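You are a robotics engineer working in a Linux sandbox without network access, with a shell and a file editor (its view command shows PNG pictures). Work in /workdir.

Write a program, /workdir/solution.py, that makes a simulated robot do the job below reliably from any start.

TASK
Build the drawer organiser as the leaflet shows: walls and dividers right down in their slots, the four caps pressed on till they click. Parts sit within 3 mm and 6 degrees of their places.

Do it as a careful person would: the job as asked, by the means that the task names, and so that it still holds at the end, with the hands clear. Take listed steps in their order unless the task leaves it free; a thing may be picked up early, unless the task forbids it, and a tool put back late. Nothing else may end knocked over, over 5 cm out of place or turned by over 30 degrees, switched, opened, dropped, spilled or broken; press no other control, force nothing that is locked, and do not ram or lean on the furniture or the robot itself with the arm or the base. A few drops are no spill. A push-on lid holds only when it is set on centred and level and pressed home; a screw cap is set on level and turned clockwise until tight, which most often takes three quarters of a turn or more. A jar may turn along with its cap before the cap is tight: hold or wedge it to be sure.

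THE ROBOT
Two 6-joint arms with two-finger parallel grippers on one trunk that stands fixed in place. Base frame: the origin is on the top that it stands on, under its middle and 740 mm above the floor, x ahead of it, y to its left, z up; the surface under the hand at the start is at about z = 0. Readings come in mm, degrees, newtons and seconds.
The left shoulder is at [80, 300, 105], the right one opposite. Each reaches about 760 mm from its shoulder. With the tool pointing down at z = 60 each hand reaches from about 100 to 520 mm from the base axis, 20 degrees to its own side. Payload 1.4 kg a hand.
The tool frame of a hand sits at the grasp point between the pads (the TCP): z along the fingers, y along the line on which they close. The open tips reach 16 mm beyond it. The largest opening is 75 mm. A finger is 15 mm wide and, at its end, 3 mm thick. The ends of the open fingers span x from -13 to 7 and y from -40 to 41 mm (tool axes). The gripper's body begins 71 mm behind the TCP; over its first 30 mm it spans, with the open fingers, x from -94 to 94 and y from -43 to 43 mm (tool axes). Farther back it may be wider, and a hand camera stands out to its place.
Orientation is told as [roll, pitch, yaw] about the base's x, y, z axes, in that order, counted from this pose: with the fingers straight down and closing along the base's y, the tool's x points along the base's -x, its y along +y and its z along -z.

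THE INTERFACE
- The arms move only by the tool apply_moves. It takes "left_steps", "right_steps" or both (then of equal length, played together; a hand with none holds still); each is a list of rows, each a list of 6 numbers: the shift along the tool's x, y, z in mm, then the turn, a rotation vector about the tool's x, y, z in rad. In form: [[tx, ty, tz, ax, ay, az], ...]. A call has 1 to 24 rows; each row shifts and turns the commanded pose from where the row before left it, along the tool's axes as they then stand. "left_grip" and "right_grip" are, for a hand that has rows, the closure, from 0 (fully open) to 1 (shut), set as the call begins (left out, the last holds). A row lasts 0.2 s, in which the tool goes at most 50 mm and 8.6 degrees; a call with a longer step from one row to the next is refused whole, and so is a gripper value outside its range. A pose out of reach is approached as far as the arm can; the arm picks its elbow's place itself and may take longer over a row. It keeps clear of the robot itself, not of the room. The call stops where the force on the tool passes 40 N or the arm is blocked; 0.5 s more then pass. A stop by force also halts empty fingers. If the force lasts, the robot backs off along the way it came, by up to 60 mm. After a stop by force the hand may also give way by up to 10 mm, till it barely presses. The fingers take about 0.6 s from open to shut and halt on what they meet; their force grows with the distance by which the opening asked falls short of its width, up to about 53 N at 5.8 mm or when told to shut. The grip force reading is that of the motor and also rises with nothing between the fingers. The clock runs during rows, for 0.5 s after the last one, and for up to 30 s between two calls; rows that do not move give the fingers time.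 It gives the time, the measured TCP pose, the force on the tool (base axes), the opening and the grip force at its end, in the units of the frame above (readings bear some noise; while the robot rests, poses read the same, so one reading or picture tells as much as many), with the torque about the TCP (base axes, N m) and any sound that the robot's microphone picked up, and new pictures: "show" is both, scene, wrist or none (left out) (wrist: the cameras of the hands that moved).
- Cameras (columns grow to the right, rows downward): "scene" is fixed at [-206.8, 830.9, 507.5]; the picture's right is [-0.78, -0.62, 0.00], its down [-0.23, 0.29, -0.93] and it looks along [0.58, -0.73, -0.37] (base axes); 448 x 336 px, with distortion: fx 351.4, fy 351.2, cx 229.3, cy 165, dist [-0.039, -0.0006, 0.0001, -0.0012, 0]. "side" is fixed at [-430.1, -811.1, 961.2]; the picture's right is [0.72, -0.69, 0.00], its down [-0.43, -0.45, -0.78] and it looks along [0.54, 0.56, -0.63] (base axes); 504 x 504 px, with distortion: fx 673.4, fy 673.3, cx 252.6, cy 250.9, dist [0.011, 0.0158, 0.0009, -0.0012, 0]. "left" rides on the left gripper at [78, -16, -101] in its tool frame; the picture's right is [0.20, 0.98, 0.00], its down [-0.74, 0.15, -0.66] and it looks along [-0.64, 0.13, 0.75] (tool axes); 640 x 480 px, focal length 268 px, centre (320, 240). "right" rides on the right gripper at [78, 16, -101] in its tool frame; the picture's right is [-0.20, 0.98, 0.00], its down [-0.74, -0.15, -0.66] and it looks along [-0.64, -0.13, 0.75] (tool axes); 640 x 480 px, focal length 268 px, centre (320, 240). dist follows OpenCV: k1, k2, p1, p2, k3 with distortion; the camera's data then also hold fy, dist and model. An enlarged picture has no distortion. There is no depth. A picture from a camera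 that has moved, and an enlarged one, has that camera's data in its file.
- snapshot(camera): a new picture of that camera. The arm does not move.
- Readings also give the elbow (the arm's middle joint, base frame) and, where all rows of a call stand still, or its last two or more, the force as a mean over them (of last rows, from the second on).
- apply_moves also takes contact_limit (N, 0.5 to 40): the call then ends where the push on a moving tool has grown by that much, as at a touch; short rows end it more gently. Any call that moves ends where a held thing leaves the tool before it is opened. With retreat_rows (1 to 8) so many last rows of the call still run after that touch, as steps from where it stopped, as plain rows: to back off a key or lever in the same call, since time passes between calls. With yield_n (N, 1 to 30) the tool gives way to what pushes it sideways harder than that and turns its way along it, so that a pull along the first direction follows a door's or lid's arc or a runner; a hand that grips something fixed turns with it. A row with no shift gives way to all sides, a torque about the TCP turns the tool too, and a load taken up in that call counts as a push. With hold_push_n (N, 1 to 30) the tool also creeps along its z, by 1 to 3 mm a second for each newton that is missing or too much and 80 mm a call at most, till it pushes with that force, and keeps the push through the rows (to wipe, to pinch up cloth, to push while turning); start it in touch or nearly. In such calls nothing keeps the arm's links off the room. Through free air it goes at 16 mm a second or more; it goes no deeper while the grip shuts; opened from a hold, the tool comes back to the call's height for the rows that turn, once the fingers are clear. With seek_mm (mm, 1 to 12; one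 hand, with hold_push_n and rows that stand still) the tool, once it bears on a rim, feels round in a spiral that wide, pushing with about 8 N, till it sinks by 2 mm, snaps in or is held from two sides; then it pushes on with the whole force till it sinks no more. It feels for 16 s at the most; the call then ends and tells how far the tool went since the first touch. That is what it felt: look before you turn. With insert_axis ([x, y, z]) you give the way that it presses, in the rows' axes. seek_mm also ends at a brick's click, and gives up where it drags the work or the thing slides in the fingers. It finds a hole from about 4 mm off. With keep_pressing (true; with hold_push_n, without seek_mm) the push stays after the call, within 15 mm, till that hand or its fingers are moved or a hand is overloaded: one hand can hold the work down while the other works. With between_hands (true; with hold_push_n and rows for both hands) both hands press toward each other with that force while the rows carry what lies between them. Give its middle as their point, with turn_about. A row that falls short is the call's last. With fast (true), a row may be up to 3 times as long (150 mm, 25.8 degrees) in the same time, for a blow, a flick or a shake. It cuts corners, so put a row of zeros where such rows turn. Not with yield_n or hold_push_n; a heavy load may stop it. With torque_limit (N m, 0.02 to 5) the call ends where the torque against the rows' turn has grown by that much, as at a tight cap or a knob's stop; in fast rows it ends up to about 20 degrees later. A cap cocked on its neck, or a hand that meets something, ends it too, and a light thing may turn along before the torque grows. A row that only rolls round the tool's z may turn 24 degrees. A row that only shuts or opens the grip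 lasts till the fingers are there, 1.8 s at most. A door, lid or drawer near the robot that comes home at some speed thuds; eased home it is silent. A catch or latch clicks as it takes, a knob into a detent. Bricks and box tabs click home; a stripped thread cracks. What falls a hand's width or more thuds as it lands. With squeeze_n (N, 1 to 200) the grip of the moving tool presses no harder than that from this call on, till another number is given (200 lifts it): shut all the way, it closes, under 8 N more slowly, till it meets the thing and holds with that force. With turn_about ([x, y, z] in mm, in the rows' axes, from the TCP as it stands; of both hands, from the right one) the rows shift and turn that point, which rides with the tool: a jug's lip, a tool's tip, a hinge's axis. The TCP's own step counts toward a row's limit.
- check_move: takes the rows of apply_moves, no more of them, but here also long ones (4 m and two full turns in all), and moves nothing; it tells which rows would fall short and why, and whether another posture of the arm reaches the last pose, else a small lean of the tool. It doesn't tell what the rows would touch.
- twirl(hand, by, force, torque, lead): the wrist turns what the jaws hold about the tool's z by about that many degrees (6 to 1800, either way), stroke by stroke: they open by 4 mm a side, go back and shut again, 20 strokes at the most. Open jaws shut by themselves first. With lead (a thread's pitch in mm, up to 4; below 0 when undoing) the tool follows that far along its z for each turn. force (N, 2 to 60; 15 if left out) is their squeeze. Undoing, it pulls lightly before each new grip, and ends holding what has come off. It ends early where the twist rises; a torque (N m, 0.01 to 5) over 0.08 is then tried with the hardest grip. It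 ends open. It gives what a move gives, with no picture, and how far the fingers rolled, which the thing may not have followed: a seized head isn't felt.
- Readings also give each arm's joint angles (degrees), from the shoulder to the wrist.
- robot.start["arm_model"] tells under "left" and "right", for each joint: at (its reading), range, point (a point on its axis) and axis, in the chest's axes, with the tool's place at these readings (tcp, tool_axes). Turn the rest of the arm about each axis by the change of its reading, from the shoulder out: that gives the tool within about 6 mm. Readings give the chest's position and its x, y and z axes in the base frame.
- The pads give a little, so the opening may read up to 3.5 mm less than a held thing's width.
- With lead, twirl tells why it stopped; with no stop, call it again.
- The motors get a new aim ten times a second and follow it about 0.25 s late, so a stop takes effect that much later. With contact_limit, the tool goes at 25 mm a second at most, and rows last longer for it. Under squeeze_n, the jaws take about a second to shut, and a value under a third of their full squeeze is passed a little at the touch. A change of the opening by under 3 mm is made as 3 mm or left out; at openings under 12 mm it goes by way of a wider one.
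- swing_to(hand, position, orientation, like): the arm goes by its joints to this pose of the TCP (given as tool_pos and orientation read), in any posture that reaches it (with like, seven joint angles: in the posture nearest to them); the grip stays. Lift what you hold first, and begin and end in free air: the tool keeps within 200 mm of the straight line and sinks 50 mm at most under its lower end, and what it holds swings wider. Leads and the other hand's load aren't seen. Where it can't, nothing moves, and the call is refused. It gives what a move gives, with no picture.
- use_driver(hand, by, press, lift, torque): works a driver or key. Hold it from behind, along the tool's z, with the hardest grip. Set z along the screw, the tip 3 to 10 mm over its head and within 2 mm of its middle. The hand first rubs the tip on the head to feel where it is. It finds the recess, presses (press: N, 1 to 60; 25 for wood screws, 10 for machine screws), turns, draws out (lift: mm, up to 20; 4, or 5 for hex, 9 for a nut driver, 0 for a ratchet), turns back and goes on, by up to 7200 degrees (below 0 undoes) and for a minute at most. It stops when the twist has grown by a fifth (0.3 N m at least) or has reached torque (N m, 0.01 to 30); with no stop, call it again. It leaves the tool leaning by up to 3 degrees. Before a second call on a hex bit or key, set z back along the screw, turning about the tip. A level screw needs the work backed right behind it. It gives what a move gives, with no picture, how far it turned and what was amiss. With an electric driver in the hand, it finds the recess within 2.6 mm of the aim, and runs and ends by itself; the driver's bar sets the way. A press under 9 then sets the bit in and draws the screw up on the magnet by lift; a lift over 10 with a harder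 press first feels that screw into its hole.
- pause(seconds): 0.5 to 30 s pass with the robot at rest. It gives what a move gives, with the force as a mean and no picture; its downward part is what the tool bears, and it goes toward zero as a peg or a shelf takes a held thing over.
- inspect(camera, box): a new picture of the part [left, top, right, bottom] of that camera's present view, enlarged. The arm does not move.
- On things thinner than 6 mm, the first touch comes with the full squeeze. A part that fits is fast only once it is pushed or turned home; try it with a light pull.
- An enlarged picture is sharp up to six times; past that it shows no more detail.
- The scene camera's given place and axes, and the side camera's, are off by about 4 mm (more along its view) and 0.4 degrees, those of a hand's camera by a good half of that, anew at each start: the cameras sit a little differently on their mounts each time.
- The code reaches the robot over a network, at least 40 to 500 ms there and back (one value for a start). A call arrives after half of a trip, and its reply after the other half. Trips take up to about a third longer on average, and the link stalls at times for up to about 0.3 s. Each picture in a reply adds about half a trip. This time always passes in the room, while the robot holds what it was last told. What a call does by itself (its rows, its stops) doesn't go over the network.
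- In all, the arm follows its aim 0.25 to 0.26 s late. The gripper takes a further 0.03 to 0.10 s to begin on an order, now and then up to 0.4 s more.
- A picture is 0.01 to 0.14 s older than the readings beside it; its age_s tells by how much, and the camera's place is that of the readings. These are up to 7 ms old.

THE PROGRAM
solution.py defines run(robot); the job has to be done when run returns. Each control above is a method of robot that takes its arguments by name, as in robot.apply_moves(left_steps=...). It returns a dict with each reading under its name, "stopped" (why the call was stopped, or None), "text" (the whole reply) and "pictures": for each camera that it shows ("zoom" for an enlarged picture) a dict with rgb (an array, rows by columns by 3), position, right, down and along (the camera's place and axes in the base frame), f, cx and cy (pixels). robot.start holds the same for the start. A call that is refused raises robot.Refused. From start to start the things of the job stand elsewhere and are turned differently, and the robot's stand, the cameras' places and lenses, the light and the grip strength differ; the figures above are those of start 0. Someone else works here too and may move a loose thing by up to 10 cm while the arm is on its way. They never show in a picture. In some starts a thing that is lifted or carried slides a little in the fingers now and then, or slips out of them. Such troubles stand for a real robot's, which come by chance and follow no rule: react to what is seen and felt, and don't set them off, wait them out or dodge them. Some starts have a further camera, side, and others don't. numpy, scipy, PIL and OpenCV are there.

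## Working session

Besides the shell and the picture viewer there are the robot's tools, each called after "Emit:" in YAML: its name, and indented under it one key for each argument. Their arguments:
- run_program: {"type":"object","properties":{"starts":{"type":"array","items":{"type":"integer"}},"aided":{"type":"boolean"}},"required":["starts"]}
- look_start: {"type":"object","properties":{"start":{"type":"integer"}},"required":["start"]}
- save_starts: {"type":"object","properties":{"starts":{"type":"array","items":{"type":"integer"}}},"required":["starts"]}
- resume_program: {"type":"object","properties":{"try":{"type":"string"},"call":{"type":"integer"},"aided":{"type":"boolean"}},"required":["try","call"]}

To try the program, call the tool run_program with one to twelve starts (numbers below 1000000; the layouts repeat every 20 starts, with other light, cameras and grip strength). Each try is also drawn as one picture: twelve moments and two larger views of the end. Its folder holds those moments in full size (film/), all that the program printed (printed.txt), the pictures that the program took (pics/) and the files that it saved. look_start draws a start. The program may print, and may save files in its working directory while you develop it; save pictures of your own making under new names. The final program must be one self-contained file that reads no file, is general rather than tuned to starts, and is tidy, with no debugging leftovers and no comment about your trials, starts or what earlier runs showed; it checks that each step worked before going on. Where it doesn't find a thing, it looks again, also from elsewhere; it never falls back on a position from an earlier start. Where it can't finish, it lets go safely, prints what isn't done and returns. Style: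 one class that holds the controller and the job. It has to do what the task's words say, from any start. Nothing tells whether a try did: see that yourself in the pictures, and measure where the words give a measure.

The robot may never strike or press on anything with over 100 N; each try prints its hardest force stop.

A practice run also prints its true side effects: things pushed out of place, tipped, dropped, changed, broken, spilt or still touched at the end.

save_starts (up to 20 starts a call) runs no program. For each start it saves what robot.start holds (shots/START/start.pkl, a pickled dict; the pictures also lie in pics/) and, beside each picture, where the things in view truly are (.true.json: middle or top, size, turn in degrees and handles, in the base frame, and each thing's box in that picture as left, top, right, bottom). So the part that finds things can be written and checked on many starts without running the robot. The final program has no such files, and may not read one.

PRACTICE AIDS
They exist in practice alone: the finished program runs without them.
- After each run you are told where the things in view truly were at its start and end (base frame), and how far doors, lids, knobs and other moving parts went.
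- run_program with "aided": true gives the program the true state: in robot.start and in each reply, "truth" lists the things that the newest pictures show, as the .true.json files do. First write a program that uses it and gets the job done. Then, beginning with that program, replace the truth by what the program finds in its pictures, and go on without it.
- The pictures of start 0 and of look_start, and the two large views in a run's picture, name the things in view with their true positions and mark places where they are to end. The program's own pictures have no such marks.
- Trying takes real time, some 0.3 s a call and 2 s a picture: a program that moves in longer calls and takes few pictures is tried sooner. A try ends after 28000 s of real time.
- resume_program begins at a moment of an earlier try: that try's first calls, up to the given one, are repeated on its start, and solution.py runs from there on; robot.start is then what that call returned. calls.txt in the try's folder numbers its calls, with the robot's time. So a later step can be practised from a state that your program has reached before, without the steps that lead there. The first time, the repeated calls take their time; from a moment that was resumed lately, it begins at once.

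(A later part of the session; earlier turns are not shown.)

```bash
cd /workdir/dev; cat src/a_geometry.py src/b_shapes.py
```

```text
"""Builds the drawer organiser with two soft arms and their hand cameras.

Lengths are in mm and poses are 4 x 4 matrices; joint angles are in degrees, twists in radians.
The world frame is the base frame with the table top at z = 0.
"""
from itertools import product
from types import SimpleNamespace as Record

import cv2
import numpy as np
from scipy.linalg import block_diag
from scipy.spatial.transform import Rotation

RAD = np.pi / 180
EYE = np.eye(4)


# ---------------------------------------------------------------------------------------------
# Poses (all of these also take stacks)

def pose(rotation=np.eye(3), position=(0, 0, 0)):
    rotation, position = np.asarray(rotation), np.asarray(position)
    out = np.zeros(np.broadcast_shapes(rotation.shape[:-2], position.shape[:-1]) + (4, 4))
    out[..., :3, :3], out[..., :3, 3], out[..., 3, 3] = rotation, position, 1
    return out


def shift(x=0, y=0, z=0):
    return pose(position=np.stack(np.broadcast_arrays(x, y, z), -1))


def turn(axis, degrees):
    angle = np.radians(degrees)
    i, j = {"x": (1, 2), "y": (2, 0), "z": (0, 1)}[axis]
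    out = np.tile(EYE, np.shape(angle) + (1, 1))
    out[..., i, i] = out[..., j, j] = np.cos(angle)
    out[..., j, i], out[..., i, j] = np.sin(angle), -np.sin(angle)
    return out


def inverse(T):
    back = np.swapaxes(T[..., :3, :3], -1, -2)
    return pose(back, -(back @ T[..., :3, 3:])[..., 0])


def carry(T, points):
    return points @ np.swapaxes(T[..., :3, :3], -1, -2) + T[..., None, :3, 3]


def twist(step, centre=np.zeros(3)):
    """The motion that turns by step[3:] about centre and shifts it by step[:3]."""
    step = np.asarray(step, float)
    rotation = Rotation.from_rotvec(step[..., 3:]).as_matrix()
    return pose(rotation, centre + step[..., :3] - (rotation @ centre[..., None])[..., 0])


def untwist(T, centre=np.zeros(3)):
    return np.concatenate([T[..., :3, :3] @ centre + T[..., :3, 3] - centre,
                           Rotation.from_matrix(T[..., :3, :3]).as_rotvec()], -1)


def screws(frame, centre):
    """Columns: the twists about centre for 1 mm along and 1 degree about each axis of frame."""
    axes = frame[:3, :3]
    return np.block([[axes, np.cross(axes.T, centre - frame[:3, 3]).T * RAD],
                     [0 * axes, axes * RAD]])


def angle_between(A, B):
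    cosine = ((A[..., :3, :3] * B[..., :3, :3]).sum((-1, -2)) - 1) / 2
    return np.degrees(np.arccos(np.clip(cosine, -1, 1)))


def norm(vectors):
    return np.sqrt((vectors * vectors).sum(-1))


# ---------------------------------------------------------------------------------------------
# The arm

SIDE = {"left": 1, "right": -1}
OTHER = {"left": "right", "right": "left"}
DOWN = turn("y", 180)
UPPER_ARM, FOREARM, WRIST, ELBOW_BEND = 264.0, 252.3, 74.0, 13.76
TCP = np.array([44.0, 0, 166.3])
JOINT_AXES = [2, 1, 1, 1, 0, 2]
JOINT_LOW = np.array([-140, -88, 22, -88, -88, -118])
JOINT_HIGH = np.array([140, 118, 175, 88, 88, 118])
STIFFNESS = np.array([80, 80, 80, 10, 10, 10]) * RAD  # N m per degree
FRICTION = .2  # degrees by which a joint trails its command

# One arm's calibration: joint offsets, sag under the hand's weight, backlash, a local rest
# that fades as the joints travel, the camera's mount, and the arm's foot.
OFFSET, SAG, PLAY, LOCAL, MOUNT, FOOT = (slice(i, i + 6) for i in range(0, 36, 6))
ARM_DOUBT = np.array([1.2, .6, .8, 2.5, 2, 3, .01, .5, .4, 1.5, 2.2, .3,
                      .1, .03, .03, .04, .04, .08, .04, .04, .05, .08, .08, .08,
                      1.5, 1.5, 4, .25, .25, .25, 4, 4, 5, .7, .9, .01])
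CAMERA = {hand: pose(Rotation.from_matrix([[.2029 * s, -.7386, -.6429], [.9792, .153 * s, .1332 * s],
                                           [0, -.6566, .7543]]).as_matrix(), (78, -16 * s, -101))
          for hand, s in SIDE.items()}


def links(hand, joints):
    """The frames of the six joints and of the tool."""
    a, b, c, d, e, f = np.moveaxis(np.asarray(joints, float), -1, 0)
    frames = [shift(60, 300 * SIDE[hand], 105) @ turn("z", a)]
    for step in (shift(20) @ turn("y", b), shift(z=UPPER_ARM) @ turn("y", c - ELBOW_BEND),
                 shift(z=FOREARM) @ turn("y", d + ELBOW_BEND - 180),
                 shift(z=-WRIST) @ turn("x", e), turn("z", f), DOWN @ shift(*TCP)):
        frames.append(frames[-1] @ step)
    return frames


def solve_joints(hand, tool):
    """The joint angles that put the tool there; beyond the arm's length, the elbow is straight."""
    wrist = tool[..., :3, 3] - tool[..., :3, :3] @ TCP - [60, 300 * SIDE[hand], 105]
    swing = np.arctan2(wrist[..., 1], wrist[..., 0])
    rest = turn("z", -swing / RAD) @ tool @ DOWN
    pitch = np.arctan2(rest[..., 0, 2], rest[..., 2, 2])
    lean = np.arcsin(np.clip(-rest[..., 1, 2], -1, 1))
    roll = np.arctan2(rest[..., 1, 0], rest[..., 1, 1])
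    out = norm(wrist[..., :2]) - 20 + WRIST * np.sin(pitch)
    up = wrist[..., 2] + WRIST * np.cos(pitch)
    cosine = (out ** 2 + up ** 2 - UPPER_ARM ** 2 - FOREARM ** 2) / (2 * UPPER_ARM * FOREARM)
    elbow = np.arccos(np.clip(cosine, -1, 1))
    shoulder = np.arctan2(out, up) - np.arctan2(FOREARM * np.sin(elbow),
                                                UPPER_ARM + FOREARM * np.cos(elbow))
    joints = np.stack([swing, shoulder, elbow, pitch + np.pi - shoulder - elbow, lean, roll], -1)
    return joints / RAD + [0, 0, ELBOW_BEND, -ELBOW_BEND, 0, 0]


def joint_room(joints):
    return np.minimum(joints - JOINT_LOW, JOINT_HIGH - joints).min(-1)


def jacobian(frames, centre):
    """Columns: the twists about centre for one degree of each joint."""
    return np.array([screws(frame, centre)[:, 3 + axis]
                     for frame, axis in zip(frames, JOINT_AXES)]).T


def weight_levers(hand, joints):
    """How far the hand's weight acts from each joint's axis, in metres."""
    frames = links(hand, joints)
    weight = (frames[-1] @ [-40, 0, -110, 1])[..., :3]
    return np.stack([np.cross(frame[..., :3, axis], frame[..., :3, 3] - weight)[..., 2]
                     for frame, axis in zip(frames, JOINT_AXES)], -1) / 1000


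def tool_reading(reply, hand):
    rotation = Rotation.from_euler("xyz", reply[hand + "_orientation"], degrees=True)
    return pose(rotation.as_matrix(), reply[hand + "_tool_pos"]) @ DOWN


# ---------------------------------------------------------------------------------------------
# Shapes: edges to match in pictures, and boxes that hide things and must not be hit

def square(half_x, half_y, z, x=0, y=0):
    return [(x + a * half_x, y + b * half_y, z) for a, b in ((1, 1), (-1, 1), (-1, -1), (1, -1))]


def loft(*loops):
    """The edges of closed loops and of the bars that join each loop to the next."""
    rims = [(loop[i - 1], loop[i]) for loop in loops for i in range(len(loop))]
    return rims + [bar for a, b in zip(loops, loops[1:]) for bar in zip(a, b)]


def make_shape(edges, boxes, spacing, solids=None, normals=None, ridges=0):
    """solids are fewer boxes, for collisions. The edges of a rounded shape have normals and show
    only in its outline, but for the last few, the ridges, which show between two faces."""
    points, directions, owners = [], [], []
    for index, (a, b) in enumerate(np.array(edges, float)):
        length = norm(b - a)
        if length > 2.5:
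            count = max(2, round(length / spacing))
            points.append(a + np.outer((np.arange(count) + .75) / (count + .5), b - a))
            directions.append(np.tile((b - a) / length, (count, 1)))
            owners += [index] * count
    boxes = np.array(boxes, float)
    normals = np.zeros((len(edges), 3)) if normals is None else np.array(normals)
    low, high = boxes[:, 0].min(0), boxes[:, 1].max(0)
    return Record(edges=np.array(edges, float), points=np.vstack(points), boxes=boxes,
                  directions=np.vstack(directions), owners=np.array(owners), normals=normals[owners],
                  ridges=np.array(owners) >= len(edges) - ridges,
                  middle=(low + high) / 2, radius=norm(high - low) / 2, sight=None,
                  solids=boxes if solids is None else np.array(solids, float))


def bottom_shape():
    edges = loft(square(135, 100, 0), square(135, 100, 12))
    for x, y, _ in square(123, 88, 0):
        edges += loft(square(6.3, 6.3, 12, x, y)) * 2
    return make_shape(edges, [[(-135, -100, 0), (135, 100, 12)]], 4)


def post_shape():
    """Grooves face +x and +y; z = 0 is the shoulder over the peg."""
    g = 3.3
    outline = [(-12, -12), (12, -12), (12, -g), (6, -g), (6, g), (12, g),
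               (12, 12), (g, 12), (g, 6), (-g, 6), (-g, 12), (-12, 12)]
    edges = (loft(*([(x, y, z) for x, y in outline] for z in (0, 55))) + loft(square(4.2, 4.2, 55))
             + loft(square(6, 6, 0), square(6, 6, -7.5), square(4.5, 4.5, -9)))
    return make_shape(edges, [[(-12, -12, 0), (12, -g, 55)], [(-12, -12, 0), (-g, 12, 55)],
                              [(g, g, 0), (12, 12, 55)], [(-6, -6, -7.5), (6, 6, 55)],
                              [(-4.5, -4.5, -9), (4.5, 4.5, 0)]], 2.5,
                      [[(-12, -12, 0), (12, 12, 55)], [(-6, -6, -9), (6, 6, 0)]])


def cap_shape(ridges, r=1.4, tip=3.1, taper=1.5):
    edges = loft(square(4, 4, 0), square(4, 4, taper - 8), square(tip, tip, -8))
    normals = [np.zeros(3)] * len(edges)
    core = np.array(loft(square(12 - r, 12 - r, r), square(12 - r, 12 - r, 9 - r)))
    for angle, (a, b) in product(np.radians([9, 33, 57, 81] + [45] * ridges), core):
        first, second = (np.sign(a - [0, 0, 4.5]) * np.eye(3))[a == b]
        normals.append(np.cos(angle) * first + np.sin(angle) * second)
        edges.append((a + (r - .15) * normals[-1], b + (r - .15) * normals[-1]))
    return make_shape(edges, [[(-11.4, -11.4, .6), (11.4, 11.4, 8.4)], [(-4, -4, taper - 8), (4, 4, 1)],
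                              [(-tip, -tip, -8), (tip, tip, 0)]], 3,
                      [[(-12, -12, 0), (12, 12, 9)], [(-4, -4, -8), (4, 4, 0)]], normals, 12 * ridges)


def panel_shape(length, foot, top_notches=(), low_notches=()):
    """A 6 mm board along x with eased edges; its lower half is foot long."""
    def notch(x, z, way):
        return [(x + a * way, z - b * way) for a, b in
                ((4.9, 0), (3.4, 1.5), (3.4, 27.5), (-3.4, 27.5), (-3.4, 1.5), (-4.9, 0))]

    def half(end, notches):
        stops = [-end, *(x + side for x in notches for side in (-3.4, 3.4)), end]
        return zip(stops[::2], stops[1::2])

    face, end = 2.88, [(foot / 2 - 1.5, 0), (foot / 2, 1.5)]
    end += [(foot / 2, 27.5), (length / 2, 27.5)] * (length > foot) + [(length / 2, 55)]
    outline = ([p for x in low_notches for p in notch(x, 0, -1)] + end
               + [p for x in top_notches[::-1] for p in notch(x, 55, 1)]
               + [(-x, z) for x, z in end[::-1]])
    boxes = ([[(a, -face, 0), (b, face, 28)] for a, b in half(foot / 2, low_notches)]
             + [[(a, -face, 27.5), (b, face, 55)] for a, b in half(length / 2, top_notches)])
    return make_shape(loft(*([(x, y, z) for x, z in outline] for y in (-face, face))), boxes, 4,
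                      [[(-length / 2, -3, 0), (length / 2, 3, 55)]])


def joined(pieces):
    """One shape from (shape, pose) pairs that are square to each other."""
    edges = np.vstack([carry(T, shape.edges) for shape, T in pieces if not shape.normals.any()])
    boxes = np.vstack([np.sort(carry(T, shape.boxes), 1) for shape, T in pieces])
    solids = np.vstack([np.sort(carry(T, shape.solids), 1) for shape, T in pieces])
    return make_shape(edges, boxes, 4, solids)


def block_shape(*boxes):
    edges = [edge for (a, b, c), (d, e, f) in boxes for edge in loft(
        *(square((d - a) / 2, (e - b) / 2, z, (a + d) / 2, (b + e) / 2) for z in (c, f)))]
    return make_shape(edges, boxes, 5)


def rack_shape(half_width, front, back, rows, holders, strips=()):
    """A board with pairs of holders for rows of panels, and strips for posts and caps."""
    return block_shape([(-half_width, front, 0), (half_width, back, 9)],
                       *([(x - 8, y + side - 3.5, 9), (x + 8, y + side + 3.5, 21)]
                         for x in (-holders, holders) for y in rows for side in (-7, 7)),
                       *([(-112, y - 13, 9), (112, y + 13, 18)] for y in strips))


def middle_of(shape, T):
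    return carry(T, shape.middle[None])[..., 0, :]


def corners_of(box):
    return np.array(list(product(*box.T)))


def blocked(origins, targets, boxes):
    """Whether one of the boxes lies between each origin and its target."""
    way = targets - origins
    scale = 1 / np.where(np.abs(way) < 1e-9, 1e-9, way)[..., None, :]
    a = (boxes[:, 0] + .1 - origins[..., None, :]) * scale
    b = (boxes[:, 1] - .1 - origins[..., None, :]) * scale
    enter, leave = np.minimum(a, b).max(-1), np.maximum(a, b).min(-1)
    return ((enter < leave) & (enter < 1) & (leave > 0)).any(-1)


def in_sight(shape, index, eyes):
    """Whether these edge points show from the eyes, given in the shape's frame."""
    rays = shape.points[index] - eyes
    facing, along = ((rays * axis[index]).sum(-1) / norm(rays) for axis in (shape.normals, shape.directions))
    free = ~blocked(eyes, eyes + rays * (2 if shape.normals.any() else 1), shape.boxes)
    return (np.abs(along) < .97) & np.where(shape.ridges[index], facing < -.8 * np.abs(1 - along ** 2) ** .5,
                                            free & (np.abs(facing) < .21))


def sphere_points(count):
    z = 1 - (2 * np.arange(count) + 1) / count
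    angle = np.arange(count) * np.pi * (3 - 5 ** .5)
    return np.c_[np.sqrt(1 - z * z) * np.cos(angle), np.sqrt(1 - z * z) * np.sin(angle), z]


COMPASS = sphere_points(300)


def sight_table(shape):
    """A thinned set of the shape's edge points, and which of them show from each COMPASS way."""
    if shape.sight is None:
        pick = np.random.default_rng(0).permutation(len(shape.points))[:440 if shape.normals.any() else 240]
        eyes = shape.middle + COMPASS * max(250, 2 * shape.radius)
        shows = in_sight(shape, pick, eyes[:, None])
        shape.sight = np.float32(shape.points[pick]), np.float32(shape.directions[pick]), shows
    return shape.sight


BAYS = (-70.2, -16, 45.8)
SHAPES = {"bottom": bottom_shape(), "post": post_shape(), "cap": cap_shape(True),
          "long wall": panel_shape(233, 233, BAYS), "short wall": panel_shape(163, 163, (0,)),
          "long divider": panel_shape(252, 239, BAYS),
          "cross divider": panel_shape(182, 169, (), (0,))}
OUTLINES = {**SHAPES, "cap": cap_shape(False)}

# The two racks, each with the panels that it is loaded with.
RACKS = [(rack_shape(132, -78, 211, (-46, 0, 46), 102, (111, 176)),
          [(kind, shift(0, y, 9.3)) for kind, y in zip(2 * ["long wall"] + ["long divider"], (-46, 0, 46))]),
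         (rack_shape(114, -119, 119, (-96, -48, 0, 48, 96), 57),
          [(kind, shift(0, y, 9.3)) for kind, y in zip(2 * ["short wall"] + 3 * ["cross divider"],
                                                       (96, 48, 0, -48, -96))])]

# The leaflet's leaning face, and the stand as a whole; both from the middle of its foot.
SHEET = make_shape(loft([(x, y * .4695, y * .883) for x, y, _ in square(212.5, 152.5, 0, 0, 152.5)]),
                   [[(-212, 0, 0), (212, 1, 1)]], 8)
STAND = block_shape(*([(-215, y * .4695 - 3, 0), (215, 200, y * .883 + 10)] for y in range(0, 305, 12)))

# Each kind's places in the bottom's frame, and the turns that leave it as it is.
CORNERS = [shift(x, y, 12) @ turn("z", 180 + 90 * i) for i, (x, y, _) in enumerate(square(123, 88, 0))]
PLACES = {"post": CORNERS,
          "long wall": [shift(0, y, 12) for y in (-88, 88)],
          "short wall": [shift(x, 0, 12) @ turn("z", 90) for x in (-123, 123)],
          "long divider": [shift(0, 0, 12)],
          "cross divider": [shift(x, 0, 12) @ turn("z", 90) for x in BAYS],
          "cap": [shift(z=55) @ corner for corner in CORNERS]}
ALIKE = {kind: turn("z", np.arange(0, 360, step)) for kind, step in (
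    ("post", 360), ("long wall", 360), ("short wall", 180), ("long divider", 360),
    ("cross divider", 180), ("cap", 90))}
SMALL = ("post", "cap")
STEPS = (("post",), ("long wall", "short wall"), ("long divider",), ("cross divider",), ("cap",))

# The heights over its seat at which a part has to find a mouth, and its lowest points.
MOUTHS = {"post": (9,), "cap": (8,), **{kind: (55, 27.5) for kind in PLACES if kind not in SMALL}}
FEET = {kind: np.array([(0, 0, -MOUTHS[kind][0])] if kind in SMALL else
                       [(x, 0, 0) for x in SHAPES[kind].solids[0, :, 0]]) for kind in PLACES}
```

```bash
cd /workdir/dev; cat src/e_state.py src/f_motion.py
```

```text
def make_part(kind, T, state="loose"):
    """state is loose, held, placed or lost; hold is the part's pose in the tool's frame, and
    place that in the bottom's."""
    return Record(kind=kind, shape=SHAPES[kind], pose=T, state=state, hold=None, place=None,
                  sure=True, checked=False, sought=False, clicked=False, failures=0, pushes=0)


class Builder:
    """Keeps track of the arms and the parts, and does the job."""

    def __init__(self, robot):
        self.robot = robot
        self.random = np.random.default_rng(0)
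        self.arms = {}
        for index, hand in enumerate(SIDE):
            reading = tool_reading(robot.start, hand)
            self.arms[hand] = Record(command=reading, joints=solve_joints(hand, reading), play=np.zeros(6),
                                     opening=robot.start[hand + "_grip_width"], tint=None, part=None,
                                     slots=np.arange(36) + 36 * index)
        # The filter's state: both arms' calibrations, then the bottom's x, y and yaw.
        self.state = np.zeros(75)
        self.doubt = np.diag(np.r_[ARM_DOUBT, ARM_DOUBT, 0, 0, 0] ** 2)
        self.parts = []
        self.racks = []
        self.fixtures = []
        self.assembly = SHAPES["bottom"]
        self.aim = None
        self.shaken = False
        self.snaps = 0

    # -----------------------------------------------------------------------------------------
    # Where the hands truly are

    def joint_errors(self, hand, joints):
        arm = self.arms[hand]
        state = self.state[arm.slots]
        return (state[OFFSET] + state[SAG] * weight_levers(hand, joints) + state[PLAY] * arm.play
                + state[LOCAL])

    def foot(self, hand):
        state = self.state[self.arms[hand].slots][FOOT]
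        return twist(state * [1, 1, 1, RAD, RAD, RAD], np.array([60, 300 * SIDE[hand], 0]))

    def frames(self, hand, joints=None):
        joints = self.arms[hand].joints if joints is None else joints
        foot = self.foot(hand)
        return [foot @ frame for frame in links(hand, joints + self.joint_errors(hand, joints))]

    def tool(self, hand, joints=None):
        return self.frames(hand, joints)[-1]

    def mount(self, hand):
        return CAMERA[hand] @ twist(self.state[self.arms[hand].slots][MOUNT] * [1, 1, 1, RAD, RAD, RAD])

    def joints_for(self, hand, tool):
        """The joint readings at which the tool truly has this pose."""
        joints = solve_joints(hand, inverse(self.foot(hand)) @ tool)
        return joints - self.joint_errors(hand, joints)

    def bottom(self):
        x, y, yaw = self.state[-3:]
        return shift(x, y) @ turn("z", yaw)

    def note_joints(self, hand, joints):
        """Follows the backlash, and lets the local part of the calibration fade with travel."""
        arm = self.arms[hand]
        travel, arm.joints = joints - arm.joints, joints
        arm.play = np.clip(arm.play + travel / .1, -1, 1)
        slots, fade = arm.slots[LOCAL], np.exp(-np.abs(travel) / 8)
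        self.state[slots] *= fade
        self.doubt[slots] *= fade[:, None]
        self.doubt[:, slots] *= fade
        self.doubt[slots, slots] += (1 - fade ** 2) * ARM_DOUBT[LOCAL] ** 2

    def unsettle(self, distance, degrees):
        """Allows for the bottom having been moved."""
        self.doubt[-3:, -3:] += np.diag([distance, distance, degrees]) ** 2

    def sensitivity(self, hand):
        """How the bottom seems to twist about its middle, seen from this hand, per unit of state."""
        arm, frames = self.arms[hand], self.frames(hand)
        middle = middle_of(self.assembly, self.bottom())
        joints = jacobian(frames, middle)
        out = np.zeros((6, len(self.state)))
        out[:, arm.slots] = -np.hstack([
            joints, joints * weight_levers(hand, arm.joints), joints * arm.play, joints,
            screws(frames[-1] @ self.mount(hand), middle), screws(shift(60, 300 * SIDE[hand]), middle)])
        out[:, -3:] = screws(shift(*self.state[-3:-1]), middle)[:, [0, 1, 5]]
        return out, middle

    def calibrate(self, views):
        """Updates the filter from views of the assembly, all taken where one hand now stands."""
        hand = views[0].hand
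        slope, middle = self.sensitivity(hand)
        floor = doubts(.1, .1, .1, .02, .02, .02) ** 2
        spread = np.linalg.cholesky(slope @ self.doubt @ slope.T + floor)
        start, size = self.bottom(), norm(norm(spread[:3])) + 150 * norm(norm(spread[3:]))
        if size > 4:
            trials = twist(self.random.normal(size=(3000, 6)) @ spread.T, middle) @ start
            start = climb(lambda poses, slack: support(views, self.assembly, poses, slack),
                          trials, self.assembly.middle, spread / 2, size / 5, brood=100, rounds=8)[0][0]
        others = self.in_hands()
        fit = refine(views, self.assembly, start, spread, others)
        if fit.count < 25 or fit.quality < .4:
            return fit, False
        seen = inverse(views[0].pose) @ fit.pose
        weight = np.linalg.solve(np.eye(6) + fit.information @ floor, fit.information)
        before, mounts = self.state.copy(), {hand: self.mount(hand) for hand in SIDE}
        for _ in range(3):
            slope, middle = self.sensitivity(hand)
            miss = untwist(self.tool(hand) @ self.mount(hand) @ seen @ inverse(self.bottom()), middle)
            gain = self.doubt @ slope.T @ np.linalg.solve(
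                np.eye(6) + weight @ slope @ self.doubt @ slope.T, weight)
            self.state = before + gain @ (miss + slope @ (self.state - before))
        self.doubt = self.doubt - gain @ slope @ self.doubt
        self.doubt = (self.doubt + self.doubt.T) / 2
        for view in views:
            view.pose = self.camera(hand)
        for hand, arm in self.arms.items():
            if arm.part:
                arm.part.hold = self.mount(hand) @ inverse(mounts[hand]) @ arm.part.hold
        return fit, True

    def in_hands(self):
        return [(arm.part.shape, self.tool(hand) @ arm.part.hold) for hand, arm in self.arms.items() if arm.part]

    def spot_bottom(self, view):
        """A rough pose of the bottom from its colour, or None."""
        colours = chroma(view)
        ground = on_level(view, np.dstack(np.meshgrid(range(640), range(480))), 12)
        area = (view.free > 0) & (np.abs(ground[..., :2] - [380, -50]) < [280, 380]).all(-1)
        wood = np.percentile(colours[area], 40, axis=0)
        colours -= wood
        mask = np.uint8(area & (colours[..., 1] > .25) & (np.abs(colours[..., 0] + .15) < .4))
        count, labels, stats, _ = cv2.connectedComponentsWithStats(
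            cv2.morphologyEx(mask, cv2.MORPH_OPEN, np.ones((9, 9))))
        if count < 2 or stats[1:, 4].max() < 6000:
            return None
        mask = labels == 1 + stats[1:, 4].argmax()
        layer = soften(view, mask, 4)
        rim = SHAPES["bottom"].points[:240:3] * [1, 1, 0] + [0, 0, 12]
        x, y = (ground[mask][:, :2].mean(0) + self.random.normal(size=(3000, 2)) * 40).T
        poses, scores = climb(
            lambda poses, _: cover([view], [layer], rim * [.9, .87, 1], poses)
            - cover([view], [layer], rim * [1.1, 1.13, 1], poses),
            shift(x, y) @ turn("z", self.random.uniform(-90, 90, 3000)),
            np.zeros(3), doubts(15, 15, 0, 0, 0, 6), 0)
        return poses[0] if scores[0] > .45 else None

    def place_bottom(self, hand, T):
        """Starts the bottom's pose afresh from where this hand sees it."""
        self.state[-3:] = T[0, 3], T[1, 3], np.degrees(np.arctan2(T[1, 0], T[0, 0]))
        slope = self.sensitivity(hand)[0][[0, 1, 5]]
        follow = np.eye(len(self.state))
        follow[-3:] = np.c_[-np.linalg.solve(slope[:, -3:], slope[:, :-3]), np.zeros((3, 3))]
        self.doubt = follow @ self.doubt @ follow.T
        self.unsettle(5, 2)

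    # -----------------------------------------------------------------------------------------
    # Moving

    def send(self, hand, commands=(), still=0, opening=None, **options):
        """Plays commanded poses, then some still rows; returns whether all of it ran."""
        arm = self.arms[hand]
        path = [arm.command]
        for goal in commands:
            start, step = path[-1], untwist(inverse(path[-1]) @ goal)
            count = int(max(norm(step[:3]) / 45, norm(step[3:]) / .14)) + 1
            path.extend(start @ twist(np.outer(np.arange(1, count + 1) / count, step)))
        path = np.array(path + path[-1:] * still)
        rows = untwist(inverse(path[:-1]) @ path[1:])
        if opening is not None:
            options[hand + "_grip"] = float(np.clip(1 - opening / 75, 0, 1))
        for first in range(0, len(rows), 24):
            reply = self.robot.apply_moves(**{hand + "_steps": rows[first:first + 24].tolist()}, **options)
            self.take_readings(reply)
            if reply["stopped"] or "out of reach" in reply["text"]:
                arm.command = tool_reading(reply, hand)
                return False
        arm.command = path[-1]
        return True

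    def take_readings(self, reply):
        self.reply = reply
        self.snaps += "snap" in reply["text"]
        for hand, arm in self.arms.items():
            self.note_joints(hand, solve_joints(hand, tool_reading(reply, hand)))
            arm.opening = reply[hand + "_grip_width"]

    def send_joints(self, hand, joints, **options):
        return self.send(hand, links(hand, np.clip(joints, JOINT_LOW, JOINT_HIGH))[-1], **options)

    def line(self, hand, goal, pace=15, **options):
        """Moves the tool straight to goal, by pace mm a row."""
        start = self.tool(hand)
        step = untwist(inverse(start) @ goal)
        count = int(max(norm(step[:3]), 200 * norm(step[3:])) / pace) + 1
        joints = self.joints_for(hand, start @ twist(np.outer(np.arange(1, count + 1) / count, step)))
        joints += FRICTION * np.tanh((joints - self.arms[hand].joints) / .3)
        reached = np.cumprod(joint_room(joints) > min(-3, joint_room(self.arms[hand].joints) - 3)) > 0
        return reached[0] and self.send_joints(hand, joints[reached], **options) and reached[-1]

    def miss(self, hand, goal, points):
        """How far points, given in the tool's frame, are from where the pose goal puts them."""
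        return carry(self.tool(hand), points) - carry(goal, points)

    def settle(self, hand, goal, points, sideways=.5, upright=1.5, tries=5):
        """Works against the joints' friction until the points are near enough to their aims."""
        arm = self.arms[hand]
        for _ in range(tries):
            miss = self.miss(hand, goal, points)
            if norm(miss[:, :2]).max() < sideways and np.abs(miss[:, 2]).max() < upright:
                return True
            aim = self.joints_for(hand, goal)
            lead = np.clip(solve_joints(hand, arm.command) - arm.joints, -.8, .8)
            way = np.sign(aim - arm.joints) * (np.abs(aim - arm.joints) > .12)
            lead += way * np.maximum(0, FRICTION / 2 - way * lead)
            if not self.send_joints(hand, [aim + lead]):
                break
        return False

    def room(self, *without, bottom=True):
        """Everything on the table but these parts."""
        return make_room([(self.assembly, self.bottom())] * bottom + [(ROBOT, EYE), *self.racks, *self.fixtures,
                          *((part.shape, part.pose) for part in self.parts
                            if part.state == "loose" and not any(part is other for other in without))])

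    def bulk(self, hand, opening):
        """Spheres round the hand and what it holds."""
        spheres, part = hand_spheres(hand, opening), self.arms[hand].part
        if part:
            points = carry(part.hold, part.shape.points[::2])
            spheres = np.vstack([spheres, np.c_[points, np.ones(len(points))]])
        return spheres

    def body(self, hand, bare=False):
        """Spheres round this arm's links and hand as they stand and, unless bare, what it holds."""
        frames = self.frames(hand)
        corners = np.array([frame[:3, 3] for frame in frames[1:5]])
        bones = np.linspace(corners[:-1], corners[1:], 7).reshape(-1, 3)
        spheres = (hand_spheres if bare else self.bulk)(hand, self.arms[hand].opening)
        return np.vstack([np.c_[bones, np.full(len(bones), 42)],
                          np.c_[carry(frames[-1], spheres[:, :3]), spheres[:, 3]]])

    def route(self, hand, goal, opening):
        """A path of joint angles to goal that keeps clear of everything known, or None."""
        start, room, other = self.arms[hand].joints, self.room(), self.body(OTHER[hand])
        spheres = self.bulk(hand, max(opening, self.arms[hand].opening))
        errors, foot = self.joint_errors(hand, goal), self.foot(hand)
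        wrist = np.array([(0, 0, z, 45) for z in (0, 40, 80)])
        forearm = np.array([(0, 0, z, 42) for z in np.linspace(0, FOREARM, 7)])

        def gaps(joints):
            frames = links(hand, joints + errors)
            tools = foot @ frames[-1]
            return (tools, (carry(tools, spheres[:, :3])[..., 2] - spheres[:, 3]).min(1),
                    np.min([clearance(room, tools, spheres, enough=20),
                            clearance(room, foot @ frames[4], wrist, enough=20),
                            sphere_gaps(other, tools, spheres),
                            sphere_gaps(other, foot @ frames[2], forearm)], 0))

        def path_through(corners):
            path = []
            for a, b in zip(corners, corners[1:]):
                count = int(np.abs((b - a) * [1.6, 1.6, 1.3, 1, 1, .7]).max() / 1.5) + 1
                path.extend(a + np.outer(np.arange(1, count + 1) / count, b - a))

        ends, end_heights, end_gaps = gaps(np.array([start, goal]))
        raise_by = np.array([0, -1, 0, 0, 0, 0])
        plans = [[start + a * raise_by, goal + b * raise_by]
                 for a, b in sorted(product((0, 7, 15, 26), repeat=2), key=sum)]
        for _ in range(150):
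            a, b = (end + self.random.uniform(4, 24) * raise_by
                    + self.random.normal(size=6) * [2, 3, 5, 5, 3, 3] for end in (start, goal))
            between = (a + b) / 2 + self.random.normal(size=6) * [12, 8, 12, 12, 12, 25] + 8 * raise_by
            plans.append(list(np.clip([a, between, b], JOINT_LOW + 3, JOINT_HIGH - 3)))
        for floor, plan in product((CLUTTER + 18, 0), plans):
            path = path_through([start, *plan, goal])
            for stride in (6, 1):
                tools, height, gap = gaps(path[::stride])
                away = norm(tools[:, None, :3, 3] - ends[:, :3, 3]) + 2 * angle_between(tools[:, None], ends)
                beyond = np.maximum(away - 60, 0)
                if ((gap < np.minimum(16, (end_gaps - 1.5 + .2 * beyond).min(1))).any()
                        or (height < np.minimum(floor, (end_heights - 2 + .4 * beyond).min(1))).any()):
                    break
            else:
                return path
        return None

    def travel(self, hand, goal, opening=None):
        """Goes to these joint angles by a free path; the other arm makes way if it is empty."""
        arm = self.arms[hand]
        if np.abs(goal - REST * MIRROR[hand]).max() > 1 and not self.arms[OTHER[hand]].part:
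            self.rest(OTHER[hand])
        path = self.route(hand, goal, opening or arm.opening) if joint_room(goal) > -1 else None
        if path is None:
            return False
        marks = [0]
        for index in range(len(path)):
            ramp = min(len(marks), 1 + (len(path) - index) // 3, 5)
            if index - marks[-1] >= ramp or index == len(path) - 1:
                marks.append(index)
        # Fingers that still reach round something don't move until they are away from it.
        late = opening is not None and min(clearance(self.room(), self.tool(hand)[None], hand_spheres(hand, width))[0]
                                           for width in (opening, arm.opening)) < 6
        if not self.send_joints(hand, path[marks[1:]], still=1, opening=None if late else opening):
            return False
        if late:
            self.send(hand, still=3, opening=opening)
        # What the joints miss by beyond their friction is an error in the reckoned command.
        arm.command = links(hand, arm.joints - .85 * np.clip(arm.joints - goal, -.7, .7))[-1]
        return True

    def rest(self, hand):
        if np.abs(self.arms[hand].joints - REST * MIRROR[hand]).max() > 3:
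            self.travel(hand, REST * MIRROR[hand])

    def press(self, hand, stages, point, **options):
        """Goes through stages of (pose, force, rows), leaning on the soft joints so as to push
        down with each force at point, which is given in the tool's frame."""
        path = [solve_joints(hand, self.arms[hand].command)]
        for goal, force, rows in stages:
            aim = self.joints_for(hand, goal)
            aim += FRICTION * np.tanh((aim - self.arms[hand].joints) / .3)
            levers = jacobian(self.frames(hand, aim), carry(goal, point[None])[0])[:3] / RAD / 1000
            step = aim + levers[2] * -force / STIFFNESS - path[-1]
            path.extend(path[-1] + np.outer(np.arange(1, rows + 1) / rows, step))
        return self.send_joints(hand, path[1:], **options)
```

```bash
cd /workdir/dev; cat src/g_look.py
```

```text
    # -----------------------------------------------------------------------------------------
    # Looking

    def camera(self, hand):
        return self.tool(hand) @ self.mount(hand)

    def view(self, hand, points=None):
        """A picture from this hand, enlarged round the points if they fill little of it."""
        camera = self.camera(hand)
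        half = 320
        if points is not None:
            pixels, depth = project(Record(pose=camera, focal=268, centre=np.array([320, 240])), points)
            sharpest = max(56, 19000 / depth.min())
            low, high = np.clip([pixels.min(0), pixels.max(0)], 0, [640, 480])
            half = 4 * int(np.ceil(max(sharpest, *((high - low) / [2, 1.5] + 8)) / 4))
        if half < 260:
            size = np.array([half, half * 3 // 4])
            middle = np.clip(np.int32((low + high) / 2), size, [640, 480] - size)
            box = np.r_[middle - size, middle + size].tolist()
            picture = self.robot.inspect(camera=hand, box=box)["pictures"]["zoom"]
        else:
            picture = self.robot.snapshot(camera=hand)["pictures"][hand]
        view = make_view(picture, camera, hand, self.arms[hand].opening, self.arms[hand].tint)
        arms = np.vstack([self.body(hand)[:14], self.body(OTHER[hand], True)])
        mask_out(view, arms, np.inf if points is None else depth.max() - 14)
        return view

    def outlooks(self, hand, spots, slants, distances):
        """Random joint angles from which the camera looks at the spots, so many degrees from
        straight down; with each, the way to the camera and how many of the spots are hidden."""
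        def spin(axis, low, high):
            return turn(axis, self.random.uniform(low, high, 4000))

        target = spots.mean(0)
        cameras = (shift(*target) @ spin("z", -180, 180) @ spin("y", *slants)
                   @ shift(z=self.random.uniform(*distances, 4000)) @ spin("z", -180, 180)
                   @ DOWN @ spin("x", -32, -12) @ spin("y", -25, 25))
        tools = cameras @ inverse(self.mount(hand))
        joints = self.joints_for(hand, tools)
        keep, spheres = (joint_room(joints) > 8) & (tools[:, 2, 2] < -.35), self.bulk(hand, 0)
        keep[keep] = clearance(self.room(), tools[keep], spheres) > 22
        keep[keep] = clearance(make_room([]), tools[keep], spheres, enough=200) > CLUTTER + 22
        eyes = cameras[keep, None, :3, 3]
        unseen = hidden(self.room(*self.near(target, 25)), eyes, spots)
        if self.arms[OTHER[hand]].part:
            other = self.body(OTHER[hand])
            unseen |= behind_spheres(self.body(OTHER[hand], True), eyes, spots)
            crowded = sphere_gaps(np.vstack([other, other - [0, 0, 70, 0]])[::2], tools[keep], spheres[::2]) < 35
            unseen = unseen + 99 * crowded[:, None]
        return joints[keep], eyes[:, 0] - target, unseen.sum(1)

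    def go_to_see(self, hand, target, others=(), hurry=1, distance=160):
        """Takes the hand to a clear view of target, from another side than the other views."""
        spots = target + [(0, 0, 14), (9, 9, 0), (9, -9, 0), (-9, 9, 0), (-9, -9, 0)]
        joints, ways, cost = self.outlooks(hand, spots, (10, 55), (distance, distance + 140))
        cost = cost + norm(ways) / 100 + hurry * norm(joints - self.arms[hand].joints) / 120
        for view in others:
            way = view.pose[:3, 3] - target
            cost += 10 * np.maximum(ways @ way / norm(way) / norm(ways) - .6, 0)
        return any(self.travel(hand, joints[index], 0) for index in np.argsort(cost)[:3])

    def witness(self, hand):
        """Takes the other hand to where it sees the held part across this hand's line of sight."""
        part, tool = self.arms[hand].part, self.tool(hand)
        spots = carry(tool @ part.hold, np.vstack([FEET[part.kind], FEET[part.kind] + [0, 0, 5], part.shape.middle]))
        joints, ways, cost = self.outlooks(OTHER[hand], spots, (40, 80), (160, 520))
        sight = self.camera(hand)[:3, 3] - spots.mean(0)
        cost = (cost + norm(ways) / 200 + 6 * (ways @ sight / norm(sight) / norm(ways)) ** 2
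                - 1.5 * np.abs(ways @ tool[:3, 1]) / norm(ways))
        say("witness", np.sort(cost)[:1], ways[np.argsort(cost)[:1]])
        return any(cost[index] < 50 and self.travel(OTHER[hand], joints[index], 0) for index in np.argsort(cost)[:3])

    def near(self, point, distance):
        return [part for part in self.parts if part.state == "loose"
                and norm(middle_of(part.shape, part.pose) - point) < distance]

    def look_at(self, target, radius, earlier=(), count=3):
        """Close views of a ball round target from several sides."""
        views = []
        for hand in sorted(SIDE, key=lambda hand: -target[1] * SIDE[hand]) * 2:
            while (len(views) < count and not self.arms[hand].part
                   and self.go_to_see(hand, target, [*earlier, *views], 1, 130 + radius)):
                views.append(self.view(hand, target + radius * COMPASS))
        return views

    def blockers(self, part=None):
        """The (shape, pose) pairs that can hide a part."""
        return [(self.assembly, self.bottom()), *self.racks,
                *((other.shape, other.pose) for other in self.parts
                  if other.state == "loose" and other is not part)]

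    def follow_bottom(self, hand, points=None):
        """Calibrates by a new view from this hand, looking wider and wider for a bottom that was
        moved; returns the view, or None."""
        before, view = self.doubt.copy(), self.view(hand, points)
        for distance, degrees in ((1, .4), (5, 2), (20, 6), (50, 15)):
            self.unsettle(distance, degrees)
            start = self.state[-3:].copy()
            fit, matched = self.calibrate([view])
            if matched:
                say("plate", hand, float(fit.quality), fit.count, distance, self.state[-3:] - start)
                shot(self, [view], [(self.assembly, self.bottom())] + self.in_hands(), "plate")
                return view
            self.doubt = before.copy()
        say("NO PLATE", hand, float(fit.quality), fit.count)
        shot(self, [view], [(self.assembly, self.bottom())] + self.in_hands(), "noplate")
        return None

    def over_bottom(self, point):
        return (np.abs(carry(inverse(self.bottom()), point[None])[0, :2]) < [150, 115]).all()

    # -----------------------------------------------------------------------------------------
    # Finding things

    def get_bearings(self):
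        """Finds the bottom, and from views of it each arm's errors and each camera's tint."""
        self.fixtures, found = [(UNSEEN, EYE)], False
        for hand, arm in self.arms.items():
            tints, views = [], []
            for index in range(20):
                if len(views) == 11:
                    break
                if found and index >= len(CALIBRATION_POSES):
                    target = self.bottom()[:3, 3] + self.random.uniform(-1, 1, 3) * [60, 60, 0]
                    arrived = self.go_to_see(hand, target, views[-1:], -2 * (index % 2))
                else:
                    arrived = self.travel(hand, CALIBRATION_POSES[index % len(CALIBRATION_POSES)] * MIRROR[hand], 0)
                if not arrived:
                    continue
                view = self.view(hand)
                tints.append(table_colours(view))
                rough = None if found else self.spot_bottom(view)
                if rough is not None:
                    self.place_bottom(hand, rough)
                if (found or rough is not None) and self.calibrate([view])[1]:
                    found = True
                    views.append(view)
            if len(views) < 4:
                raise RuntimeError("the bottom was not found")
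            arm.tint = np.median(np.vstack(tints[:len(CALIBRATION_POSES)]), 0)

    def look_round(self, jitter=0):
        return [self.view(hand) for hand, joints in product(SIDE, OVERVIEW_POSES)
                if not self.arms[hand].part
                and self.travel(hand, joints * MIRROR[hand] + self.random.uniform(-1, 1, 6) * jitter, 0)]

    def find_racks(self, views):
        """Finds the racks with their panels, and the leaflet; returns whether the racks are sure."""
        pieces, fits = [(SHAPES["bottom"], self.bottom())], {}
        for index in (1, 0, 1, 0):
            if index not in fits:
                fit = find_rack(views, *RACKS[index], make_room(pieces), self.random)
                say("rack", float(fit.quality), fit.pose[:3, 3])
                if fit.quality > .45:
                    fits[index] = fit
                    pieces.append((block_shape([(-120, -110, 0), (120, 110, 60)]), fit.pose))
        if len(fits) < 2:
            return False
        for index, (rack, load) in enumerate(RACKS):
            self.racks.append((rack, fits[index].pose))
            self.parts += [make_part(kind, fits[index].pose @ T) for kind, T in load]
        leaflet = find_leaflet(views, self.random)
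        self.fixtures = [] if leaflet is None else [(STAND, leaflet)]
        return True

    def in_rack(self, part):
        """Whether the part is a panel that stands between a rack's holders."""
        return part.state == "loose" and any(
            kind == part.kind and (np.abs((inverse(T @ slot) @ part.pose)[:3, 3]) < [40, 8, 5]).all()
            for (_, T), (_, load) in zip(self.racks, RACKS) for kind, slot in load)

    def follow_racks(self, views):
        """Finds a rack anew that has been moved, and with it what lies on it."""
        for index, (rack, T) in enumerate(self.racks):
            low, high = rack.solids[0]
            riders = [part for part in self.parts if part.state == "loose" and (np.abs(
                middle_of(part.shape, inverse(T) @ part.pose) - (low + high) / 2) < (high - low) / 2)[:2].all()]
            slots = [(SHAPES[kind], slot) for kind, slot in RACKS[index][1]
                     if any(apart(part.shape, part.pose, T @ slot @ ALIKE[kind]).min() < 12
                            for part in riders if part.kind == kind)]
            shape = joined([(rack, EYE), *slots])
            still = refine(views, shape, T, doubts(2, 2, 1, .3, .3, .5), (), (8, 6, 4, 3, 2))
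            if still.count > 300 and still.quality < .4:
                fit = locate(views, shape, T, doubts(20, 20, .5, .1, .1, 6))
                say("rack again", float(still.quality), float(fit.quality), fit.count, fit.pose[:3, 3] - T[:3, 3])
                if fit.quality > max(.45, still.quality + .2):
                    self.racks[index] = rack, fit.pose
                    for part in riders:
                        part.pose = fit.pose @ inverse(T) @ part.pose
            else: say("rack still", float(still.quality), still.count)

    def examine(self, part, T, quick=False):
        """The best fit of a part near the pose T, from up to three rounds of views, or None."""
        kind, shape, earlier, best = part.kind, part.shape, [], None
        for _ in range(3):
            views = self.look_at(middle_of(shape, T), shape.radius + 20, earlier)
            if not views:
                break
            if part.failures:
                self.follow_racks(views)
            others = self.blockers(part)
            fit = (find_small(views, kind, middle_of(shape, T), others, self.random) if kind in SMALL
                   else find_panel(views, kind, [T], others, self.random))
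            fit.sure = fit.quality > (.68 if kind in SMALL else .55) and fit.margin > 20
            say("examine", kind, middle_of(shape, fit.pose), "q", float(fit.quality), "mg", float(fit.margin), "col", float(fit.colour), "tilt", float(np.degrees(np.arccos(fit.pose[2, 2]))))
            shot(self, views, [(shape, fit.pose)], "examine", T, others)
            if fit.colour < .5:
                break
            if best is None or (fit.sure, fit.quality) > (best.sure, best.quality):
                best, T = fit, fit.pose
            if fit.sure or quick:
                break
            earlier = views
        return best if best and best.quality > (.3 if kind == "cap" else .45) else None

    def find_lost(self, kind, views):
        """Finds the lost parts of this kind in views of the whole table."""
        shape, lost, doubtful = SHAPES[kind], self.all_of(kind, "lost"), []

        def claimed(T, gap):
            room = make_room([(shape, self.whereabouts(part)) for part in self.all_of(kind, "loose", "placed")])
            return clearance(room, T[None], np.append(shape.middle, 0)[None], False)[0] < gap

        def add(fit):
            if lost and not claimed(fit.pose, 2):
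                part = lost.pop(0)
                part.state, part.pose, part.sure = "loose", fit.pose, fit.sure

        for part in lost:
            part.sought = True
        if kind in SMALL:
            guesses = [shift(*spot - shape.middle) for spot in find_spots(views, kind, self.room())]
        else:
            seats = [self.bottom() @ place @ shift(z=z) for _, place in self.open_places([kind]) for z in (0, 30)]
            fit = find_panel(views, kind, [lost[0].pose, *seats], self.blockers(), self.random)
            say("panel", kind, middle_of(shape, fit.pose), float(fit.quality), float(fit.colour))
            shot(self, views, [(shape, fit.pose)], "panel", lost[0].pose, self.blockers())
            guesses = [fit.pose]
        for T in guesses:
            if lost and not claimed(T, 9 if kind in SMALL else 0):
                fit = self.examine(lost[0], T, kind == "cap")
                if fit and (fit.sure or kind == "cap" and fit.colour > .7):
                    add(fit)
                elif fit:
                    doubtful.append(fit)
        for fit in sorted(doubtful, key=lambda fit: -fit.quality):
            add(fit)

    def all_of(self, kind, *states):
        return [part for part in self.parts if part.kind == kind and part.state in states]

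    def whereabouts(self, part):
        for hand, arm in self.arms.items():
            if arm.part is part:
                return self.tool(hand) @ part.hold
        return self.bottom() @ part.place if part.state == "placed" else part.pose

    def survey(self):
        """Finds the racks, the leaflet, the posts and the caps."""
        for jitter in (0, 6, 10):
            views = self.look_round(jitter)
            if self.find_racks(views):
                break
        else:
            raise RuntimeError("the racks were not found")
        for kind in SMALL:
            self.parts += [make_part(kind, self.bottom(), "lost") for _ in PLACES[kind]]
            self.find_lost(kind, views)

    def sight(self, hand, part):
        """Corrects a part's pose from the hand that is about to grip it; returns whether it shows."""
        shape, T = part.shape, self.whereabouts(part)
        views, others = [self.view(hand, carry(T, shape.points))], self.blockers(part)
        if part.state == "held":
            views.append(of_held(self.view(OTHER[hand], carry(T, shape.points))))
            spread = doubts(1.5, 1.5, 1.5, 1, 1, 1)
        elif part.kind in SMALL:
            spread = doubts(1.5, 1.5, .7, 1.5, 1.5, 2)
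        else:
            spread = doubts(2, 2, .4, .7, .2, .5, T)
        fit = locate(views, shape, T, spread, others)
        say("sight", part.kind, hand, "q", float(fit.quality), fit.count, deg(untwist(fit.pose @ inverse(T), carry(T, shape.middle[None])[0])))
        shot(self, views, [(shape, fit.pose)], "sight", T, others)
        seen = fit.quality > .5 and fit.count > 15
        part.pose = fit.pose if seen else T
        return seen

    def check_hold(self, hand, witnessed):
        """Corrects the held part's pose in the hand, allowing for it having slid between the pads;
        returns whether that pose is sure."""
        part, hands = self.arms[hand].part, [hand, OTHER[hand]][:1 + witnessed]
        views = [self.view(each, carry(self.whereabouts(part), part.shape.points)) for each in hands]
        if witnessed and self.over_bottom(self.whereabouts(part)[:3, 3]):
            self.calibrate(views[1:])
        views[0] = of_held(views[0])
        views[0].pose, tool, others = self.camera(hand), self.tool(hand), self.blockers()
        T = tool @ part.hold
        if witnessed:
            spread = doubts(1, .7, 1, .6, 2 if part.kind in SMALL else .5, .6, tool)
        else:
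            spread = doubts(.6, .6, .5, .6, 2 if part.kind in SMALL else .4, .6, tool) / (1 + 2 * part.checked)
        fit = firm = refine(views, part.shape, T, spread, others, (10, 8, 6, 4, 3, 2, 2))
        for scale in (1, 3.5):
            slid = locate(views, part.shape, fit.pose, doubts(4 * scale, .4, 4 * scale, .3, 6 * scale, .3, tool), others)
            if slid.quality > fit.quality + (.03 if witnessed else .08) and apart(part.shape, slid.pose, fit.pose) > 1:
                fit = slid
            if fit.quality > .6:
                break
        say("hold", len(views), float(firm.quality), float(slid.quality), fit.count, "mv", float(apart(part.shape, slid.pose, firm.pose)), "SLID" * int(fit is not firm), deg(untwist(inverse(tool) @ fit.pose @ inverse(part.hold), part.hold[:3, 3])))
        shot(self, views, [(part.shape, fit.pose)], "hold", T, others)
        if fit.quality > .45:
            part.hold, part.checked = inverse(tool) @ fit.pose, True
        return fit.quality > .45 and (witnessed or fit is firm)

    def check_seat(self, part, views):
        """The fit of a placed part, which may stand too high in its slot."""
        seat = self.bottom() @ part.place
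        others = [(SHAPES["bottom"], self.bottom())] + [
            (other.shape, self.whereabouts(other)) for other in self.parts
            if other is not part and other.state != "lost"]
        pitch = 3 if part.kind in SMALL else .4
        firm = refine(views, part.shape, seat, doubts(.7, .7, 1, 1, pitch, .4, seat), others, (4, 3, 2, 2))
        high = locate(views, part.shape, shift(z=4) @ seat, doubts(1, 1, 6, 1, pitch + 2, .5, seat), others)
        fit = high if high.quality > firm.quality + .12 else firm
        fit.heights = (carry(inverse(seat) @ fit.pose, FEET[part.kind]) - FEET[part.kind])[:, 2]
        say("seat", part.kind, float(firm.quality), float(high.quality), fit.count, fit.heights)
        return fit
```

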